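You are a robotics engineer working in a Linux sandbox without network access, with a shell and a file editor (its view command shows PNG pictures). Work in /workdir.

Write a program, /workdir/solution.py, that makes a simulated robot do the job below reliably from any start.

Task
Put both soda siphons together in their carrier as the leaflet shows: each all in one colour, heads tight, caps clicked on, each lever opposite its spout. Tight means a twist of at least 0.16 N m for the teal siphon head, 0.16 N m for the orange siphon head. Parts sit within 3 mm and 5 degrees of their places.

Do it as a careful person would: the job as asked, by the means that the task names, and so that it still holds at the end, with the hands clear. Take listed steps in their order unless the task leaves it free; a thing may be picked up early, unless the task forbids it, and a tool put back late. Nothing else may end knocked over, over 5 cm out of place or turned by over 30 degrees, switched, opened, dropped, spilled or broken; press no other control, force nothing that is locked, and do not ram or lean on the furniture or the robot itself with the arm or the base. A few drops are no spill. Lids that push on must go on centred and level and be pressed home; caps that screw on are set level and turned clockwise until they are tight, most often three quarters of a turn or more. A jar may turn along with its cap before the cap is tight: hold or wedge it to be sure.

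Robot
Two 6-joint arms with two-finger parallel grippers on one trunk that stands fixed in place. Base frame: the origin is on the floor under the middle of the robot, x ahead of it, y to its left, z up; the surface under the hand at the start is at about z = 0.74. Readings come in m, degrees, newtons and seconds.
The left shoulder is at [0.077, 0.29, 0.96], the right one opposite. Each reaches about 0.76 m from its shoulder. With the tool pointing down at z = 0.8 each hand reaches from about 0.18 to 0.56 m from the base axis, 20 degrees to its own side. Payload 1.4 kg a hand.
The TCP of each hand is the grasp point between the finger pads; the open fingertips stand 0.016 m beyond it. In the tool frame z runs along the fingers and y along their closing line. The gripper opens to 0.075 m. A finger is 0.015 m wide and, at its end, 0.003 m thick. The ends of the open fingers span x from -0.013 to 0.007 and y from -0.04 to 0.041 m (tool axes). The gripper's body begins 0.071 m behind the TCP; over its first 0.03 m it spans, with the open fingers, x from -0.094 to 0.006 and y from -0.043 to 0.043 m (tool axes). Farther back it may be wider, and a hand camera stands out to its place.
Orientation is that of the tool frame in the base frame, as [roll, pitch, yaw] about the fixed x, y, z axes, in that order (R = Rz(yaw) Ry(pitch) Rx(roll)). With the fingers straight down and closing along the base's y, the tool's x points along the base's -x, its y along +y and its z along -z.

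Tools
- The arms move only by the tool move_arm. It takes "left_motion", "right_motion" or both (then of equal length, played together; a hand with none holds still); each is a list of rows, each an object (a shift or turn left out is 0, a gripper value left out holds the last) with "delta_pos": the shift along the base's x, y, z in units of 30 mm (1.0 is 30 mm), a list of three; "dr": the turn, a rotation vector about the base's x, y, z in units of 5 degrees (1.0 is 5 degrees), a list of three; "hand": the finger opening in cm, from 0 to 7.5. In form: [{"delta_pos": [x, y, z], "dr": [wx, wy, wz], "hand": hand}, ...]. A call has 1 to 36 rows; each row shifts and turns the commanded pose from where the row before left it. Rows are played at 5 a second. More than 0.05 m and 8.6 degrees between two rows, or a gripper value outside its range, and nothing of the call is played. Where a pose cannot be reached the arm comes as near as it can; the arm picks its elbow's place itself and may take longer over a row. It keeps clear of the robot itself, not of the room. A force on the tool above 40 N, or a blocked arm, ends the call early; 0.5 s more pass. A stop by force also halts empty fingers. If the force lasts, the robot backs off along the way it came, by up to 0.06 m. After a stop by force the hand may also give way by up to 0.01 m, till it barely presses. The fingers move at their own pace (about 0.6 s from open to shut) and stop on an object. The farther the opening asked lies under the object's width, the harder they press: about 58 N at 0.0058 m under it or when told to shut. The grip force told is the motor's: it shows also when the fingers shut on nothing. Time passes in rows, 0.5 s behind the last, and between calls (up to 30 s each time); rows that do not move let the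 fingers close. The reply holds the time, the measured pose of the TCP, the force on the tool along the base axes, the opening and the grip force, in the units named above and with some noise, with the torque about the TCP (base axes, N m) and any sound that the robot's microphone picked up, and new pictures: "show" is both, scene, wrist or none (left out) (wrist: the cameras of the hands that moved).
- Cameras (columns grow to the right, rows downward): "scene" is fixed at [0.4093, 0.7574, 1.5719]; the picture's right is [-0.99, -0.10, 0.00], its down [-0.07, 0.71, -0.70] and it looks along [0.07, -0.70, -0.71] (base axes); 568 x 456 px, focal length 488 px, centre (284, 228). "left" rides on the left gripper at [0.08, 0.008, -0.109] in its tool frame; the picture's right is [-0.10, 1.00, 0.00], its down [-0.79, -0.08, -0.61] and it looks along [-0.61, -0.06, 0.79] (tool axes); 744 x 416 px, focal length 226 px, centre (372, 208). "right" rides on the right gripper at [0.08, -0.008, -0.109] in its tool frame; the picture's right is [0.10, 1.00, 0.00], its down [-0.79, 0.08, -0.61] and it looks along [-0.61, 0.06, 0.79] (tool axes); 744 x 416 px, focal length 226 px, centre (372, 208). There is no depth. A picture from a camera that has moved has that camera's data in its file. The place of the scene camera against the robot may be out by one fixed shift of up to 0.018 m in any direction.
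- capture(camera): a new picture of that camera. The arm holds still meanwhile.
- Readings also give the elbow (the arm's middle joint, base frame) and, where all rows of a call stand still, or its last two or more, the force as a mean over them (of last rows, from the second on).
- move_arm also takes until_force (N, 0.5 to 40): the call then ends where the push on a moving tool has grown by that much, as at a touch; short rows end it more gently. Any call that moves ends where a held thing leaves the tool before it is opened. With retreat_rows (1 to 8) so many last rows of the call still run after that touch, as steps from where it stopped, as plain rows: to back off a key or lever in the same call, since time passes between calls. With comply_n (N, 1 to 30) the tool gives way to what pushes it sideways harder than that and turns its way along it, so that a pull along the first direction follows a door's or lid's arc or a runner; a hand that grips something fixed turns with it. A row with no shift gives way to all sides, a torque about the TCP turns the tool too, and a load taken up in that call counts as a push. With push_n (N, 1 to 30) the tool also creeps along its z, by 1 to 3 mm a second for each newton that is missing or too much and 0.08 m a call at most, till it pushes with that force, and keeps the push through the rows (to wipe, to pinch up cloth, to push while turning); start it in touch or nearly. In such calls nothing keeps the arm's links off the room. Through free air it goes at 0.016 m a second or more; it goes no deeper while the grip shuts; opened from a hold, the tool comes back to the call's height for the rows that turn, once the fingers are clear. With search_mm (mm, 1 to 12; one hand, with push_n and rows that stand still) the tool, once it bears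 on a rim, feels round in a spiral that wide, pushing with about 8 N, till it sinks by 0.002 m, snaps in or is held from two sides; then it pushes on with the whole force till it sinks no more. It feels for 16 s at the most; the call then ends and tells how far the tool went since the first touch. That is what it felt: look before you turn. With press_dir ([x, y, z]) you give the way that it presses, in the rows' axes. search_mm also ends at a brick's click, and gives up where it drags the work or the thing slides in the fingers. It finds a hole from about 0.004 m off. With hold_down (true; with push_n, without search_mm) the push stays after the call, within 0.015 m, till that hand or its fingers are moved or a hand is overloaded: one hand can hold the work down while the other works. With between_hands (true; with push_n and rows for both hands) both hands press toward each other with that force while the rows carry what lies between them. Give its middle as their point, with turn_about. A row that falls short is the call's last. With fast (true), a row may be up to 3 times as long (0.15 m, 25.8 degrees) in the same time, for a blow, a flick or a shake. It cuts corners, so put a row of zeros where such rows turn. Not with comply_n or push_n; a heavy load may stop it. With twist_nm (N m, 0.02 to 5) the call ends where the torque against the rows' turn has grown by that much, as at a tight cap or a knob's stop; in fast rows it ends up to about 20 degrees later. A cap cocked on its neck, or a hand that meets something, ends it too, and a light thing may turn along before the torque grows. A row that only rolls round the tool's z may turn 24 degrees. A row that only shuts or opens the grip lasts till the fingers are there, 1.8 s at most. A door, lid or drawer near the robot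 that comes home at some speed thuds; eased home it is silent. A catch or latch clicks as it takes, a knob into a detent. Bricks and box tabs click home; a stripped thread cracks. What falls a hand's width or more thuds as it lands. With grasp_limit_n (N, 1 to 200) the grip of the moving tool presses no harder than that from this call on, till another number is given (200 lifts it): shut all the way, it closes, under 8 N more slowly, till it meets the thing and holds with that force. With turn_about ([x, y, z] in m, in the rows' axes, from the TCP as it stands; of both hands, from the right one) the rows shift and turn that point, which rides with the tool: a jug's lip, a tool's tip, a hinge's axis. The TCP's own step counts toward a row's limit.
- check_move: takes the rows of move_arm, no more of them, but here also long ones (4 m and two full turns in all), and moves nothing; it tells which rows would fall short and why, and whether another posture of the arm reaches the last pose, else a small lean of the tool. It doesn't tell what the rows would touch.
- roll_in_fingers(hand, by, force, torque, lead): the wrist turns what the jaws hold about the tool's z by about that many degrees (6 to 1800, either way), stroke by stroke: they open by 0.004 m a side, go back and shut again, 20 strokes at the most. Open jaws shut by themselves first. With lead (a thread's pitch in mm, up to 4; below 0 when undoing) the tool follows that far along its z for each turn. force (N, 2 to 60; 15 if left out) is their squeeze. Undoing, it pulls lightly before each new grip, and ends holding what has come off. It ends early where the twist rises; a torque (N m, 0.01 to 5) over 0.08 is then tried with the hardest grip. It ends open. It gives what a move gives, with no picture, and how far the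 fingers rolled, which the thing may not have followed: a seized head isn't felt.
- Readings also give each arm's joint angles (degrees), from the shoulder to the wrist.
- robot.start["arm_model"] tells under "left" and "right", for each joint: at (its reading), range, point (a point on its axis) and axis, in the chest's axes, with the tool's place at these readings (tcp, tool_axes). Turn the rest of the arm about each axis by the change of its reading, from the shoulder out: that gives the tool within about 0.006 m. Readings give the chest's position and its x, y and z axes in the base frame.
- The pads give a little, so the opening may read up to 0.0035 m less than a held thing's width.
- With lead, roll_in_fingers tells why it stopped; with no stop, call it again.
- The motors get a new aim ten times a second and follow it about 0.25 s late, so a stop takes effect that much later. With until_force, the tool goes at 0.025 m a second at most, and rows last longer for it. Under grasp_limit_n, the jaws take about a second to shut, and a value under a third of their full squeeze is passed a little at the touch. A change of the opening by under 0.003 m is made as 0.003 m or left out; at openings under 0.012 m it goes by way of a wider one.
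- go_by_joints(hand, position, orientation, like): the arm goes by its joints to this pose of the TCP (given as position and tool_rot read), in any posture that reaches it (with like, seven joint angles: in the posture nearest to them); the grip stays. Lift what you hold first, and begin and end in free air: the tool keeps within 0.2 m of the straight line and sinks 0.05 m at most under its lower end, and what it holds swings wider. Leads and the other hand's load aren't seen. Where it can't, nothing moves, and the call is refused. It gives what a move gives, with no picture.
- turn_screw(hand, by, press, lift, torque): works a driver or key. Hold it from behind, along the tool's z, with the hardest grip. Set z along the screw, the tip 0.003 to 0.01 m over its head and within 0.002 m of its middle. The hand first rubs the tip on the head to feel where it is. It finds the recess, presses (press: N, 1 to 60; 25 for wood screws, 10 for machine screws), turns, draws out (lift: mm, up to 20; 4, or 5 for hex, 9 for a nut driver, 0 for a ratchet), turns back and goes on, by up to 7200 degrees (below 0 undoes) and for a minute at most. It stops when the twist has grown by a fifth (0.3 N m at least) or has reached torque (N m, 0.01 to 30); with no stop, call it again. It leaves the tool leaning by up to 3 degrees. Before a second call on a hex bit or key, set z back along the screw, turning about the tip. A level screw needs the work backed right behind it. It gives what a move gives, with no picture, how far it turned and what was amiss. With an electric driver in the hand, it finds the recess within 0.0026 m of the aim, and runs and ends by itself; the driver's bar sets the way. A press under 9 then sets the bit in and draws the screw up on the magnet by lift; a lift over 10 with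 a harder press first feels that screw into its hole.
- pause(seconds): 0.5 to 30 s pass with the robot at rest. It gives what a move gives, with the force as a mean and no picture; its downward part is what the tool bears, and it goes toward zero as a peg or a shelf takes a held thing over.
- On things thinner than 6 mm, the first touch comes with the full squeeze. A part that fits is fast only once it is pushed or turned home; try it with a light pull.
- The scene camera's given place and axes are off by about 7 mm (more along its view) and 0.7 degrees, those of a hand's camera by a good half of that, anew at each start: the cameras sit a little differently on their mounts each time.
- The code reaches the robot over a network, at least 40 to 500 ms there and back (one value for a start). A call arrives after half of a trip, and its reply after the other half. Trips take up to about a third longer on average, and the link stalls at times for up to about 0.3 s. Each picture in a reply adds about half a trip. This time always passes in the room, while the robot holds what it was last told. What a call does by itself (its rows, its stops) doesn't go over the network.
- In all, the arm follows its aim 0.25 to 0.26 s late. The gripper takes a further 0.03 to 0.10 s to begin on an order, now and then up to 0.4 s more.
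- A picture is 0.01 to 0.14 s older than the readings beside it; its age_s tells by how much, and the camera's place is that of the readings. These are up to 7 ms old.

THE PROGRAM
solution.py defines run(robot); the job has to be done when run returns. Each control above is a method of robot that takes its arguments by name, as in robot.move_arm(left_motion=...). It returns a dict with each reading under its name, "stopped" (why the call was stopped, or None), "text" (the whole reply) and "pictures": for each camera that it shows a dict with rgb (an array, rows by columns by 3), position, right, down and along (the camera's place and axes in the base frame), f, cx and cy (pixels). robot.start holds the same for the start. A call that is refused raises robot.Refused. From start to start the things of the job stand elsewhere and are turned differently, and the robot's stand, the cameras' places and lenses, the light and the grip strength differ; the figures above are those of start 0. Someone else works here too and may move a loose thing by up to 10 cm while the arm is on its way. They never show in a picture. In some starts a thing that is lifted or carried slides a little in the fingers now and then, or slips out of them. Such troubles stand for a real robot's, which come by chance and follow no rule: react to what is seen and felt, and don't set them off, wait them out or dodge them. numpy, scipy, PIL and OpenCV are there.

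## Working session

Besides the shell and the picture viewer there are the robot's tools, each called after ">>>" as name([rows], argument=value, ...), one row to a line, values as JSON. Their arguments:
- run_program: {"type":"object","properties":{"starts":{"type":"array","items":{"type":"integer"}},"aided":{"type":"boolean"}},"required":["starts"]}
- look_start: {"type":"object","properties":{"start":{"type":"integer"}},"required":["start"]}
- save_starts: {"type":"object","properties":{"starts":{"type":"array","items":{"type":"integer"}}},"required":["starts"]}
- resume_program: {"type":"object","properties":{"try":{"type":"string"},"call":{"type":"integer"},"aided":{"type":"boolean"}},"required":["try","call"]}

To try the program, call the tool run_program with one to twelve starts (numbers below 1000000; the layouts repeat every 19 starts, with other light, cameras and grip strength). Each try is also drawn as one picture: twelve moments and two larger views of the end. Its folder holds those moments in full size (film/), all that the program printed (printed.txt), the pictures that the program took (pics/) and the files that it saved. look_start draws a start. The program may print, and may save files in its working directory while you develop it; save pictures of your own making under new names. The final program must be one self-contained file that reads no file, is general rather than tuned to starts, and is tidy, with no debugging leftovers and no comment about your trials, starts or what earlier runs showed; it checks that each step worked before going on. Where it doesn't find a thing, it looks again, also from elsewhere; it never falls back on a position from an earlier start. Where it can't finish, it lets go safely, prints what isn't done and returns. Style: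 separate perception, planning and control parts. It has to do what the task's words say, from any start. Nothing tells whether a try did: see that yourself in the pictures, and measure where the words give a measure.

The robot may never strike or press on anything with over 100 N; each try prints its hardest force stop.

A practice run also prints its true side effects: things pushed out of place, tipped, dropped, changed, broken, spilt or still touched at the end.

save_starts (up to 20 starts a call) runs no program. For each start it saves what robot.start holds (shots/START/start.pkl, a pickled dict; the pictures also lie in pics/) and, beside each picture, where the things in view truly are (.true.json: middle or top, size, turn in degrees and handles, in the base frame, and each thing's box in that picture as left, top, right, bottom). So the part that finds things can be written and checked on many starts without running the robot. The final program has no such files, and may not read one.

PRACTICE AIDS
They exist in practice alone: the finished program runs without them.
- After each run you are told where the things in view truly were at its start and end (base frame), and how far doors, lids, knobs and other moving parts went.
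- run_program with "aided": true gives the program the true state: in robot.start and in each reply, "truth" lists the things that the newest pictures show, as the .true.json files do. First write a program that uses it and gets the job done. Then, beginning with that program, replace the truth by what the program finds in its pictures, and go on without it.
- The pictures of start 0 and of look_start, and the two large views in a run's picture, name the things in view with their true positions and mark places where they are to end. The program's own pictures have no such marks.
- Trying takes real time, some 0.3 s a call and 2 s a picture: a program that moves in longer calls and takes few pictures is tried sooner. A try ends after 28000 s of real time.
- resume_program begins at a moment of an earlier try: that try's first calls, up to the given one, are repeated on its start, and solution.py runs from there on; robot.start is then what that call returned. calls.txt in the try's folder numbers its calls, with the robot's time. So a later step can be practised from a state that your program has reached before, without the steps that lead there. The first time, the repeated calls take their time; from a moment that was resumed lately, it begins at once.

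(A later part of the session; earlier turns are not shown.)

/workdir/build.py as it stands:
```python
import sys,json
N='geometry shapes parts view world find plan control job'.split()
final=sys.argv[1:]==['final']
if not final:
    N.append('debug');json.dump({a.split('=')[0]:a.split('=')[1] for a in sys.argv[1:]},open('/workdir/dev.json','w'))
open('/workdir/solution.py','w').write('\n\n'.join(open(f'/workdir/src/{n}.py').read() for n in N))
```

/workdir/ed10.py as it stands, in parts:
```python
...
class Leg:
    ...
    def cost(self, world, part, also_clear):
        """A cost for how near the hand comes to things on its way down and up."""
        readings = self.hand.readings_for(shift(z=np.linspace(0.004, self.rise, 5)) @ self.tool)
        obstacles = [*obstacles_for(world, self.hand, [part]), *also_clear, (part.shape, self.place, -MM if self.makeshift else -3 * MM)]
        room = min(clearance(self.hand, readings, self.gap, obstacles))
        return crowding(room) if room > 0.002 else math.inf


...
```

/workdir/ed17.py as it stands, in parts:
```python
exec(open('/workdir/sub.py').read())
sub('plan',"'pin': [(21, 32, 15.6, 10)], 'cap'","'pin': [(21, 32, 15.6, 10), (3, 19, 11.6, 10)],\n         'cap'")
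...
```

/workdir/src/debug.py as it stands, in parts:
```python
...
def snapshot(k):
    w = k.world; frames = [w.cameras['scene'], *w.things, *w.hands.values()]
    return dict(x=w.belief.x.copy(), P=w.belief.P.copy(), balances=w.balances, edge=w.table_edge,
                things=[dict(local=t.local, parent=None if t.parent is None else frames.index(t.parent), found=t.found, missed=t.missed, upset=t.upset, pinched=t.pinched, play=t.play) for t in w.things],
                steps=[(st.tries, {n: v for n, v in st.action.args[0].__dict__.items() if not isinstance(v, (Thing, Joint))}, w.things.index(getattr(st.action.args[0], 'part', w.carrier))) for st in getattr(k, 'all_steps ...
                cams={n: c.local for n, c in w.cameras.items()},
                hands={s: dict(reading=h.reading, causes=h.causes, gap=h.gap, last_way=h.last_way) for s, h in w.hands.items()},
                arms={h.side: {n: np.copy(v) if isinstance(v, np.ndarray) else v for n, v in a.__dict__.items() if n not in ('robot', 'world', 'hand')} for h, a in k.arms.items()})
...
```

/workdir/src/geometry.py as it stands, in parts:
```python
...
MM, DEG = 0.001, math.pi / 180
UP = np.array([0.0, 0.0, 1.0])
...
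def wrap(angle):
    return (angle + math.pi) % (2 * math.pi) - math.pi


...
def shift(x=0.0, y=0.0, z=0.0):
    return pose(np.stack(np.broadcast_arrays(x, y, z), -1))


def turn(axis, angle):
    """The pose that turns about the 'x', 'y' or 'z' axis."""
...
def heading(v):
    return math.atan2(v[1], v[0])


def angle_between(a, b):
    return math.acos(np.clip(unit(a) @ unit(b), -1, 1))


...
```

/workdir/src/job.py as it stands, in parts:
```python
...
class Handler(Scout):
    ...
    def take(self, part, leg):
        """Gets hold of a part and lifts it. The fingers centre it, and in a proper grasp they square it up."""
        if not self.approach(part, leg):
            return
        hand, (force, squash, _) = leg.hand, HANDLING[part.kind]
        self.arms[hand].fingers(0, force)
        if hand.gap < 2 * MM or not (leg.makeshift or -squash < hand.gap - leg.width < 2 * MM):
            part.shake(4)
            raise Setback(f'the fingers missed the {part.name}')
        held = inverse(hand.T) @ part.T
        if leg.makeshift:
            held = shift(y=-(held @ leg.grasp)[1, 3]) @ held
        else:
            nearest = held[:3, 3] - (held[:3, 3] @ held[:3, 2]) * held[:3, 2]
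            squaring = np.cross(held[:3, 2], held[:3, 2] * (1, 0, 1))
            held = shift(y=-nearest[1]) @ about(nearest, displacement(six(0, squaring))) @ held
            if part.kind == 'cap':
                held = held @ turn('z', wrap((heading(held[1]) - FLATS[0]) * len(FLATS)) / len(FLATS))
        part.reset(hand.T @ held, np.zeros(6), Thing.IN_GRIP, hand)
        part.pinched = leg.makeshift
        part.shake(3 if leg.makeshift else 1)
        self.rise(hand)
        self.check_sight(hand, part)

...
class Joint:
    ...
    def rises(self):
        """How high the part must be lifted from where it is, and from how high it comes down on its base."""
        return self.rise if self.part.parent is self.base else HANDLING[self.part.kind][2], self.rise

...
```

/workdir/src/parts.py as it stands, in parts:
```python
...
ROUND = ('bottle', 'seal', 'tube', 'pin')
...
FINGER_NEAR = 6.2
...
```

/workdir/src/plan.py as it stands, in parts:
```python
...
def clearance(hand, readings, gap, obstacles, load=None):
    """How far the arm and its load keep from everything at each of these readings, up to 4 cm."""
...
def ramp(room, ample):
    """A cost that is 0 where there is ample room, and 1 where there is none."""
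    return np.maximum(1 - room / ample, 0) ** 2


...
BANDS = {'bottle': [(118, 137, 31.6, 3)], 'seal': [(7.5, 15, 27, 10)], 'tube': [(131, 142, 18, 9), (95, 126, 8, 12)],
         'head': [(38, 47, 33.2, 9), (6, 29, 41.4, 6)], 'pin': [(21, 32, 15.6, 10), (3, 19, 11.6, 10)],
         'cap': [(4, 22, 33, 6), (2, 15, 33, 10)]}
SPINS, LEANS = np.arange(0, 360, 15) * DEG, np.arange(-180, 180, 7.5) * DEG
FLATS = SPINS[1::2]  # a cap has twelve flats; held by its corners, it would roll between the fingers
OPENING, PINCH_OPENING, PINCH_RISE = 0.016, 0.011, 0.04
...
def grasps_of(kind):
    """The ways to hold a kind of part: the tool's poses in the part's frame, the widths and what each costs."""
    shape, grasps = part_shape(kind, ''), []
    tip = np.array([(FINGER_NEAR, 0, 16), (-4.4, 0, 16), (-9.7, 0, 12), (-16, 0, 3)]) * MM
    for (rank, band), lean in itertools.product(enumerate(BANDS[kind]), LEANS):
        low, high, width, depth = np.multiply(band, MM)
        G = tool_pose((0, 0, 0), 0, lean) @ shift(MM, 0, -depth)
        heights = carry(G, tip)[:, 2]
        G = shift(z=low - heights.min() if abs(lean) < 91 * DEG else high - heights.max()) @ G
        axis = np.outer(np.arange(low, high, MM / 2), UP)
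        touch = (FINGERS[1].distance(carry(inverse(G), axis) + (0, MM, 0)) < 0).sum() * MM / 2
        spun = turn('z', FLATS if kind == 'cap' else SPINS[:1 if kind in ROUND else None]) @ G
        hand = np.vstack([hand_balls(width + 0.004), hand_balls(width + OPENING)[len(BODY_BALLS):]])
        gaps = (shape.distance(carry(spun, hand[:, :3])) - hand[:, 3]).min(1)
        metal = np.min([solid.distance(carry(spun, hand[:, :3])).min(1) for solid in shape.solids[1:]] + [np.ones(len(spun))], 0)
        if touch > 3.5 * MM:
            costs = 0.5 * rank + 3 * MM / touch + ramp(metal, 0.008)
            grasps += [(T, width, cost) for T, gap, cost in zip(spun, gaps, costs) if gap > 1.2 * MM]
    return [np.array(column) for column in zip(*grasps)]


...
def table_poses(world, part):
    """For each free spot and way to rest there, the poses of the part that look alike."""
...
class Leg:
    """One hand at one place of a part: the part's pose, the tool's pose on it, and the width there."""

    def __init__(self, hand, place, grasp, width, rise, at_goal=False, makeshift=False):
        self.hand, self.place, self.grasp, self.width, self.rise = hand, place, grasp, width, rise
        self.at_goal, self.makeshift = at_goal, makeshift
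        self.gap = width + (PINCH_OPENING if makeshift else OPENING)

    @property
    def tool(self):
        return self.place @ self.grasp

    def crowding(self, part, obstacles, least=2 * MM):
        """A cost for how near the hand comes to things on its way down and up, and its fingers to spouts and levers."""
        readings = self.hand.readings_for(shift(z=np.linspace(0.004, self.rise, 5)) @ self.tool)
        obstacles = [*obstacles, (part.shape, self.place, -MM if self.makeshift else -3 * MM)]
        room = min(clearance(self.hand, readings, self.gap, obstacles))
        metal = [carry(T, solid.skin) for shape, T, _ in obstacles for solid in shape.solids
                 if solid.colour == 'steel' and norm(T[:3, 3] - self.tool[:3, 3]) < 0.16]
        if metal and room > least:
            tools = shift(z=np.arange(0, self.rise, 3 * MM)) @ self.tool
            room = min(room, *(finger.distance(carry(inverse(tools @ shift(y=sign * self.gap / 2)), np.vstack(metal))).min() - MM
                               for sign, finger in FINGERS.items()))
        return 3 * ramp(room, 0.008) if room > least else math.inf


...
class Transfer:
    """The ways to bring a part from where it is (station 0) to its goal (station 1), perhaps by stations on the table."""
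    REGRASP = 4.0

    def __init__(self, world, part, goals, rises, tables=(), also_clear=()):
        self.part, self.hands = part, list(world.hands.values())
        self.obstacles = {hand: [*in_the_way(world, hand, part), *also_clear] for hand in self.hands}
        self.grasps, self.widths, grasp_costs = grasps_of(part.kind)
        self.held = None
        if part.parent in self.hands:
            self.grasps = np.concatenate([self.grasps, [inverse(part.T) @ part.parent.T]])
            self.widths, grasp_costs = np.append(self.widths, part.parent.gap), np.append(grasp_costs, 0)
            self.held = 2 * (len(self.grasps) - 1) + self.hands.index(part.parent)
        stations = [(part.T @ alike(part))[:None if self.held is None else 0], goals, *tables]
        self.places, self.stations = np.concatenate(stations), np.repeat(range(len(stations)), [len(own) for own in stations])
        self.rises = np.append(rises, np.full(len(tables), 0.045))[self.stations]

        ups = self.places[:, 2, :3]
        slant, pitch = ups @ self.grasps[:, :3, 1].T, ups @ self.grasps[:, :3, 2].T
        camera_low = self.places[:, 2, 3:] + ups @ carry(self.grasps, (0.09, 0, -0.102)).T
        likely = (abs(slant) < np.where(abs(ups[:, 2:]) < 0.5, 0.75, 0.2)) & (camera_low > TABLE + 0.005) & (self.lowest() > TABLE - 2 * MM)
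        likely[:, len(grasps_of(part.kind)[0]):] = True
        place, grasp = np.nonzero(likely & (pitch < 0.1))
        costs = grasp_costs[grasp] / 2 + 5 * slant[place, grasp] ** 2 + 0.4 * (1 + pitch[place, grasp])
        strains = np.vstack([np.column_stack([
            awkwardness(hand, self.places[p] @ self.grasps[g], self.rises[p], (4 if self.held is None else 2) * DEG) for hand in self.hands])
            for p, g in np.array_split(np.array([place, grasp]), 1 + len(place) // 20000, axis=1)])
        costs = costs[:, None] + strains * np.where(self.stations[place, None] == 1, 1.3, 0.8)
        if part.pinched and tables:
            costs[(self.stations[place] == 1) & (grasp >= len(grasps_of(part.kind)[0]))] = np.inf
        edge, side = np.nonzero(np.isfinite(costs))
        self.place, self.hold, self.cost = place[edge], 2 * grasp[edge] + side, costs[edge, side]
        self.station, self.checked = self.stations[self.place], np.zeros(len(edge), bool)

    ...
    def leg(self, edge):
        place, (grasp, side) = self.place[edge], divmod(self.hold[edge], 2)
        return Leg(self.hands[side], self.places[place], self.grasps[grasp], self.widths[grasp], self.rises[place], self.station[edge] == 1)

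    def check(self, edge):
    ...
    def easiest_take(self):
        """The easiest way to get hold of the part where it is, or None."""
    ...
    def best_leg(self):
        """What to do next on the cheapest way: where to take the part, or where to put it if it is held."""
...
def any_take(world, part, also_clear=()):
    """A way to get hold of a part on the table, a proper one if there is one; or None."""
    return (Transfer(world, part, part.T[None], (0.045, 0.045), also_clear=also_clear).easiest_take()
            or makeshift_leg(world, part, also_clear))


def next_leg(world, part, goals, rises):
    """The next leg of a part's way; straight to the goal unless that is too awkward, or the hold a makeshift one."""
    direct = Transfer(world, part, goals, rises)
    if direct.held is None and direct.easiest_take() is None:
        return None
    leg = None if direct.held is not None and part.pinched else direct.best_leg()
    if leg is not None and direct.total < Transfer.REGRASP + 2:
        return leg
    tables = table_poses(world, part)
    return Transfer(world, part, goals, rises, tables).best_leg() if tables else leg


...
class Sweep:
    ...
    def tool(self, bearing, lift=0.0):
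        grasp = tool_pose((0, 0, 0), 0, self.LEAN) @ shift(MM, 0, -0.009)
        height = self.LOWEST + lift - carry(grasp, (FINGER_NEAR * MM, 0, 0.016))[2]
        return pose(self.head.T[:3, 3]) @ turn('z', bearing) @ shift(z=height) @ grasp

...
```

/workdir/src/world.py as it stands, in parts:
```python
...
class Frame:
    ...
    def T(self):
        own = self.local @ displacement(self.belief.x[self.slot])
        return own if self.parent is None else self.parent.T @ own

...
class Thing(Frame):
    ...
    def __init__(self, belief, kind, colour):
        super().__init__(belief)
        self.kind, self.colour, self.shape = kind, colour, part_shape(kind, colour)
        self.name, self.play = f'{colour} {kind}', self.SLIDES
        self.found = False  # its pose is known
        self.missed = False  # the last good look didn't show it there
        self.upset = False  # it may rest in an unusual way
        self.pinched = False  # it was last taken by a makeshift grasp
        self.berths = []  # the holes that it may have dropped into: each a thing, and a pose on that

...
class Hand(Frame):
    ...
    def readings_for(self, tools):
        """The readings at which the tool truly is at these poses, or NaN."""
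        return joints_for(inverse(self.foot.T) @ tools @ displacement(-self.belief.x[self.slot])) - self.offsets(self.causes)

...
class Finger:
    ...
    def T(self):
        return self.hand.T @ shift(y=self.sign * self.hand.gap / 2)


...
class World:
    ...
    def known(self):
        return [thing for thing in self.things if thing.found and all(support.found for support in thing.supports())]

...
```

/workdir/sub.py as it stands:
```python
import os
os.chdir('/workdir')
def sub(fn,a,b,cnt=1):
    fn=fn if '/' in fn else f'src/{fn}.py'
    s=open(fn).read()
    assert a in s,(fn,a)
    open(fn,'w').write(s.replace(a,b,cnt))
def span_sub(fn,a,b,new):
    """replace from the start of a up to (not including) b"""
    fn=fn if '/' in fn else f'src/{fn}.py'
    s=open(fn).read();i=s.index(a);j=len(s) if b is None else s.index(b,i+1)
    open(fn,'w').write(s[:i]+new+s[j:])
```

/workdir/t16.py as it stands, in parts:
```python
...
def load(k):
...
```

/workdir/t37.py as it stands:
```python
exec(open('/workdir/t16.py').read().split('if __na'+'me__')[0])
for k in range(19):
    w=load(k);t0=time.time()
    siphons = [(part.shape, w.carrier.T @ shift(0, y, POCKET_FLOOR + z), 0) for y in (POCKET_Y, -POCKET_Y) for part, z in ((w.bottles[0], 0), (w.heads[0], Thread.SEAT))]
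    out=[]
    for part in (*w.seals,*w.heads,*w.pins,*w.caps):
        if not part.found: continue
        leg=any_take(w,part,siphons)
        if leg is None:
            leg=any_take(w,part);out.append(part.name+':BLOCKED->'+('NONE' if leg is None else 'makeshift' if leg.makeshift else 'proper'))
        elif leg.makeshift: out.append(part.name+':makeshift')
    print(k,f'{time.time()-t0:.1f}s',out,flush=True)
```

```bash
cd /workdir && cat > ed18.py <<'EOF'
exec(open('/workdir/sub.py').read())
# 1. firm holds
sub('plan','''    """The ways to hold a kind of part: the tool's poses in the part's frame, the widths and what each costs."""''',
'''    """The ways to hold a kind of part: the tool's poses in the part's frame, the widths, the costs, and which are firm."""''')
sub('plan',"""        spun = turn('z', FLATS if kind == 'cap' else SPINS[:1 if kind in ROUND else None]) @ G
""","""        spun = turn('z', spins) @ G
""")
sub('plan',"""    tip = np.array([(FINGER_NEAR""","""    spins = SPINS[:1 if kind in ROUND else None]
    firm = np.isin(spins, FLATS) | (kind != 'cap')
    tip = np.array([(FINGER_NEAR""")
sub('plan',"""            costs = 0.5 * rank + 3 * MM / touch + ramp(metal, 0.008)
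            grasps += [(T, width, cost) for T, gap, cost in zip(spun, gaps, costs) if gap > 1.2 * MM]""",
"""            costs = 0.5 * rank + 3 * MM / touch + ramp(metal, 0.008) + ~firm
            grasps += itertools.compress(zip(spun, itertools.repeat(width), costs, firm), gaps > 1.2 * MM)""")
sub('plan',"held by its corners, it would roll between the fingers","held by its corners, it may roll between the fingers")
sub('plan','''    """One hand at one place of a part: the part's pose, the tool's pose on it, and the width there."""

    def __init__(self, hand, place, grasp, width, rise, at_goal=False, makeshift=False):
        self.hand, self.place, self.grasp, self.width, self.rise = hand, place, grasp, width, rise
        self.at_goal, self.makeshift = at_goal, makeshift
''','''    """One hand at one place of a part: the part's pose, the tool's pose on it, and the width there."""

    def __init__(self, hand, place, grasp, width, rise, at_goal=False, firm=False, makeshift=False):
        self.hand, self.place, self.grasp, self.width, self.rise = hand, place, grasp, width, rise
        self.at_goal, self.firm, self.makeshift = at_goal, firm, makeshift
''')
sub('plan','''    """The ways to bring a part from where it is (station 0) to its goal (station 1), perhaps by stations on the table."""
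    REGRASP = 4.0

    def __init__(self, world, part, goals, rises, tables=(), also_clear=()):''','''    """The ways to bring a part from where it is (station 0) to its goal (station 1), perhaps by stations on the table.

    For `fitting`, the goal must be reached with a firm hold.
    """
    REGRASP = 4.0

    def __init__(self, world, part, goals, rises, tables=(), also_clear=(), fitting=False):''')
sub('plan',"self.grasps, self.widths, grasp_costs = grasps_of(part.kind)\n        self.held = None","self.grasps, self.widths, grasp_costs, self.firm = grasps_of(part.kind)\n        self.held, self.total = None, math.inf")
sub('plan',"""            self.widths, grasp_costs = np.append(self.widths, part.parent.gap), np.append(grasp_costs, 0)
""","""            self.widths, self.firm = np.append(self.widths, part.parent.gap), np.append(self.firm, part.firm)
            grasp_costs = np.append(grasp_costs, 0)
""")
sub('plan',"""        likely[:, len(grasps_of(part.kind)[0]):] = True
        place, grasp = np.nonzero(likely & (pitch < 0.1))
""","""        likely[:, -1] |= self.held is not None
        likely[self.stations == 1] &= self.firm | (not fitting)
        place, grasp = np.nonzero(likely & (pitch < 0.1))
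""")
sub('plan',"""        if part.pinched and tables:
            costs[(self.stations[place] == 1) & (grasp >= len(grasps_of(part.kind)[0]))] = np.inf
""","")
sub('plan',"""        return Leg(self.hands[side], self.places[place], self.grasps[grasp], self.widths[grasp], self.rises[place], self.station[edge] == 1)""",
"""        return Leg(self.hands[side], self.places[place], self.grasps[grasp], self.widths[grasp], self.rises[place],
                   at_goal=self.station[edge] == 1, firm=self.firm[grasp])""")
span_sub('plan','def next_leg','\n\n# ====','''def next_leg(world, part, goals, rises):
    """The next leg of a part's way to be fitted; straight to the goal unless that is too awkward."""
    direct = Transfer(world, part, goals, rises, fitting=True)
    if direct.held is None and direct.easiest_take() is None:
        return None
    leg = direct.best_leg()
    tables = table_poses(world, part) if direct.total > Transfer.REGRASP + 2 else []
    return Transfer(world, part, goals, rises, tables, fitting=True).best_leg() if tables else leg
''')
sub('world',"        self.pinched = False  # it was last taken by a makeshift grasp\n","        self.firm = False  # it was last taken with a hold that will do for fitting it\n")
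sub('job',"            if part.kind == 'cap':\n                held = held @ turn('z', wrap((heading(held[1])","            if part.kind == 'cap' and leg.firm:\n                held = held @ turn('z', wrap((heading(held[1])")
sub('job',"        part.pinched = leg.makeshift\n","        part.firm = leg.firm\n")
sub('debug',"pinched=t.pinched","firm=t.firm")
sub('plan',"'head': [(38, 47, 33.2, 9), (6, 29, 41.4, 6)],","'head': [(38, 47, 33.2, 9), (6, 29, 41.4, 6), (47.5, 58, 25.2, 10)],")
EOF
python3 ed18.py && python3 build.py && cat dev.py | head -40 && python3 t37.py
```

```text
import pickle,sys,json,os,time,glob
for _n in 'geometry shapes parts view world find plan control job'.split():
    exec(compile(open(f'/workdir/src/{_n}.py').read(),f'/workdir/src/{_n}.py','exec'))
_s=open('/workdir/src/debug.py').read()
exec(_s[_s.index('def mmdeg'):_s.index('class Spy')])
from PIL import Image,ImageDraw
np.set_printoptions(precision=2,suppress=True,linewidth=170)
def draw(view,items,sc=2,crop=None,rot=True,block=(),label=None,count=400):
    im=Image.fromarray(np.clip(view.rgb,0,255).astype(np.uint8))
    l,t,r,b=[int(v) for v in (crop if crop is not None else (0,0,*view.size))]
    im=im.crop((l,t,r,b)).resize((int((r-l)*sc),int((b-t)*sc)),Image.BICUBIC);d=ImageDraw.Draw(im)
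    os_=[Outline(view,s,T,count=count) for s,T in items]
    if os_: drop_hidden(view,os_,[(s,T,0) for s,T in list(items)+list(block)])
    for o in os_:
        for u,rim in zip(o.pixels,o.rim):
            x,y=(u+0.5-[l,t])*sc
            d.rectangle((x-.5,y-.5,x+.5,y+.5),fill=(0,255,0) if rim else (0,120,255))
    im=im.rotate(180) if rot else im
    if label is not None: ImageDraw.Draw(im).text((3,3),str(label),fill=(255,255,0))
    return im
def grid(ims,cols,fn='/workdir/v/a.png'):
    w=max(i.width for i in ims);h=max(i.height for i in ims)
    M=Image.new('RGB',(w*cols,h*((len(ims)+cols-1)//cols)))
    for k,i in enumerate(ims): M.paste(i,(k%cols*w,k//cols*h))
    M.save(fn)
def around(view,X,r):
    u,z=view.project(np.array(X));k=r*view.f/z
    return (u[0]-k,u[1]-k,u[0]+k,u[1]+k),k
def loadpic(png):
    j=json.load(open(png[:-4]+'.json'));j['rgb']=np.array(Image.open(png).convert('RGB'));return j
def truth_poses(tr):
    out=[]
    for t in tr:
        n=t['name'].split();kind=n[-1];col=n[0] if n[0] in('teal','orange') else None
        c=np.array(t['centre']);yaw=t['yaw']*DEG
        if kind=='leaflet': T=pose([c[0],c[1],TABLE])@turn('z',yaw+math.pi/2)@shift(x=-0.0965)
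        elif kind=='carrier': T=pose([c[0],c[1],TABLE])@turn('z',yaw+math.pi/2)
        elif kind=='cap': T=pose([c[0],c[1],TABLE])@turn('z',yaw-math.pi/2)@shift(x=0.015)
        elif kind=='head': T=pose(c)@turn('z',yaw-math.pi/2)@turn('y',math.pi/2)@turn('z',70*DEG)@shift(-0.0155,0,-0.028)
        else: T=pose([c[0],c[1],t['foot_top_z'][0]])@turn('z',yaw)
0 3.5s []
1 0.5s []
2 0.5s []
3 5.9s ['orange head:makeshift']
4 0.5s []
5 1.0s []
6 1.0s []
7 0.4s []
8 17.3s ['orange head:makeshift']
9 0.7s []
10 0.3s []
11 0.4s []
12 0.3s []
13 0.5s []
14 5.1s ['orange cap:makeshift']
15 20.2s ['teal cap:BLOCKED->NONE', 'orange cap:makeshift']
16 12.0s ['orange cap:makeshift']
17 0.7s []
18 13.0s ['brass pin:BLOCKED->makeshift']
```

```bash
cd /workdir && cat > t76.py <<'EOF'
exec(open('/workdir/t16.py').read().split('if __na'+'me__')[0])
def why(w,T,station,n=4):
    T.world=w
    E=np.nonzero(T.station==station)[0];print('  station',station,len(E),'edges');res=[]
    for e in E[np.argsort(T.cost[E])][:400]:
        leg=T.leg(e);R=leg.hand.readings_for(shift(z=np.linspace(0.004,leg.rise,4))@leg.tool)
        c={t.name:clearance(leg.hand,R,leg.width+OPENING,[(t.shape,t.T,0.01 if t is w.leaflet else 0)]).min() for t in w.known() if t is not T.part}
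        c['room']=clearance(leg.hand,R,leg.width+OPENING,[]).min()-1e-6;c['self']=clearance(leg.hand,R,leg.width+OPENING,[(T.part.shape,leg.place,-0.003)]).min()
        m=min(c,key=c.get);res.append((c[m],m,leg))
    for c,m,leg in sorted(res,key=lambda r:-r[0])[:n]: print(f'    {c/MM:.1f} {m} crowd {leg.crowding(T.part,T.obstacles[leg.hand]):.1f}',leg.hand.side,f'lean {math.degrees(math.acos(-leg.grasp[2,2])):.0f} tilt {angle_between(leg.tool[:3,2],-UP)/DEG:.0f} bearing {heading(leg.tool[:2,2])/DEG:.0f}',np.round(leg.hand.readings_for(leg.tool)/DEG))
for k,kind,i in ((3,'head',1),(8,'head',1),(13,'head',1),(14,'cap',1),(15,'cap',0),(15,'cap',1),(16,'cap',1),(18,'pin',0),(18,'pin',1)):
    w=load(k);part=getattr(w,kind+'s')[i]
    print(k,part.name,np.round(part.middle,3),'axis',part.T[:3,2],'x',part.T[:3,0],'carrier',w.carrier.T[:2,3],'leaflet',w.leaflet.T[:2,3],heading(w.leaflet.T[:2,0])/DEG)
    why(w,Transfer(w,part,part.T[None],(0.045,0.045)),0)
    leg=any_take(w,part)
    if leg: print('   TAKE',leg.makeshift,leg.hand.side,f'w {leg.width/MM:.1f} tcp in part {leg.grasp[:3,3]/MM} tilt {angle_between(leg.tool[:3,2],-UP)/DEG:.0f}',np.round(leg.hand.readings_for(leg.tool)/DEG))
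EOF
python3 t76.py
```

```text
3 orange head [ 0.78 -0.18  0.76] axis [0.63 0.78 0.  ] x [-0.73  0.59 -0.34] carrier [0.6  0.07] leaflet [0.77 0.1 ] -6.76844788241227
  station 0 0 edges
   TAKE True right w 40.5 tcp in part [ 3.83 18.22 -5.32] tilt 62 [ 6. 78. 47. -5. 19. 45.]
8 orange head [ 0.64 -0.01  0.76] axis [-0.  1.  0.] x [-0.94 -0.   -0.34] carrier [0.6  0.17] leaflet [0.8  0.15] -12.727208951772825
  station 0 21 edges
    2.9 room crowd inf left lean 75 tilt 38 bearing -25 [-30.  73.  46.  23.   3. -66.]
    0.8 wood carrier crowd inf left lean 67 tilt 41 bearing -36 [-28.  69.  54.  15.  -5. -67.]
    -1.3 wood carrier crowd inf left lean 75 tilt 38 bearing -25 [-29.  71.  49.  21.   2. -66.]
    -4.2 wood carrier crowd inf left lean 60 tilt 45 bearing -45 [-26.  67.  60.   9. -14. -69.]
   TAKE True right w 40.5 tcp in part [ 0.77 19.9   9.56] tilt 53 [19. 70. 53. 16. 37. 59.]
13 orange head [ 0.73 -0.19  0.76] axis [-0.98  0.19  0.  ] x [-0.18 -0.92 -0.34] carrier [ 0.6  -0.03] leaflet [0.84 0.02] -0.8096868130517055
  station 0 13 edges
    6.7 self crowd 0.1 right lean 52 tilt 42 bearing 13 [  8.  77.  37.  24.   3. -27.]
    3.2 self crowd 0.9 right lean 52 tilt 49 bearing 26 [  5.  73.  51.   8.  16. -35.]
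    -4.2 wood carrier crowd inf right lean 45 tilt 55 bearing 19 [  6.  68.  65.  -7.  11. -37.]
    -6.1 wood carrier crowd inf right lean 45 tilt 48 bearing 8 [  9.  69.  56.   6.  -1. -28.]
   TAKE False right w 25.2 tcp in part [ 0.    7.32 62.5 ] tilt 42 [  8.  77.  37.  24.   3. -27.]
14 orange cap [ 0.76 -0.51  0.75] axis [0. 0. 1.] x [-0.59 -0.81  0.  ] carrier [ 0.6  -0.13] leaflet [ 0.77 -0.13] 8.816004145146117
  station 0 0 edges
   TAKE True right w 35.7 tcp in part [  4.51 -14.11  27.89] tilt 59 [-17.  82.  37.   2.   7.  35.]
15 teal cap [ 0.5  -0.51  0.75] axis [0. 0. 1.] x [0.97 0.24 0.  ] carrier [0. 0.] leaflet [ 0.8 -0.1] -16.623321958662423
  station 0 83 edges
    8.0 room crowd inf right lean 8 tilt 8 bearing 29 [-23.  66.  51.  58.   6.  51.]
    8.0 room crowd inf right lean 52 tilt 53 bearing -1 [-31.  43. 115. -28.  23.  19.]
    8.0 room crowd inf right lean 15 tilt 15 bearing 14 [-25.  59.  65.  44.   9.  38.]
    8.0 room crowd inf right lean 15 tilt 15 bearing -16 [-25.  58.  67.  39.   2.   8.]
15 orange cap [ 0.7  -0.45  0.75] axis [0. 0. 1.] x [-0.68 -0.73  0.  ] carrier [0. 0.] leaflet [ 0.8 -0.1] -16.623321958662423
  station 0 6 edges
    8.0 room crowd inf right lean 52 tilt 53 bearing 2 [-17.  68.  63.  -2.  15.  12.]
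    6.0 room crowd inf right lean 52 tilt 53 bearing 2 [-17.  67.  64.  -3.  15.  12.]
    6.0 room crowd inf right lean 45 tilt 45 bearing 2 [-17.  72.  50.  14.  13.  14.]
    4.3 teal cap crowd inf right lean 45 tilt 45 bearing 17 [-19.  78.  36.  26.  25.  27.]
   TAKE True right w 34.4 tcp in part [  5.32 -14.01  25.5 ] tilt 51 [-11.  65.  65.  -1. -11.   7.]
16 orange cap [ 0.64 -0.17  0.75] axis [0. 0. 1.] x [ 0.33 -0.95  0.  ] carrier [0.6  0.02] leaflet [0.84 0.02] -3.559884229679661
  station 0 3 edges
    0.0 orange head crowd inf right lean 45 tilt 45 bearing 64 [ 4. 71. 49. 33. 38. 51.]
    -1.2 orange head crowd inf right lean 52 tilt 53 bearing 64 [ 2. 68. 58. 21. 45. 49.]
    -2.4 orange head crowd inf right lean 52 tilt 53 bearing 64 [ 2. 68. 58. 22. 44. 49.]
   TAKE True right w 34.0 tcp in part [ 1.14 -1.31 29.02] tilt 34 [ 14.  66.  53.  30. -18. -43.]
18 brass pin [ 0.71 -0.13  0.76] axis [0. 0. 1.] x [ 0.97 -0.24  0.  ] carrier [ 0.6  -0.13] leaflet [ 0.77 -0.12] -2.8723348755226734
  station 0 9 edges
    -11.2 wood carrier crowd inf right lean 52 tilt 53 bearing 31 [12. 72. 50.  6. 15. 12.]
    -12.4 wood carrier crowd inf right lean 60 tilt 60 bearing 31 [ 11.  69.  63. -11.  17.  10.]
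    -15.5 wood carrier crowd inf right lean 60 tilt 60 bearing 46 [ 8. 74. 51.  1. 32. 21.]
    -16.4 wood carrier crowd inf right lean 60 tilt 60 bearing 16 [ 15.  67.  67. -15.   1.   1.]
   TAKE True right w 17.9 tcp in part [-6.07 -5.72 39.49] tilt 45 [ 13.  75.  41.  19.  -2. -37.]
18 brass pin [ 0.57 -0.34  0.76] axis [0. 0. 1.] x [-0.47  0.88  0.  ] carrier [ 0.6  -0.13] leaflet [ 0.77 -0.12] -2.8723348755226734
  station 0 110 edges
    11.2 self crowd 0.0 right lean 15 tilt 15 bearing -2 [-5. 61. 58. 46.  1.  3.]
    11.2 self crowd 0.0 right lean 15 tilt 15 bearing 13 [-5. 61. 57. 47.  4. 17.]
    11.2 self crowd 0.0 right lean 15 tilt 15 bearing 28 [-5. 62. 56. 49.  8. 32.]
    11.2 self crowd 0.0 right lean 23 tilt 23 bearing -2 [-5. 53. 74. 30.  1.  3.]
   TAKE False right w 15.6 tcp in part [-3.55  0.   38.06] tilt 15 [-5. 61. 58. 46.  1.  3.]
```

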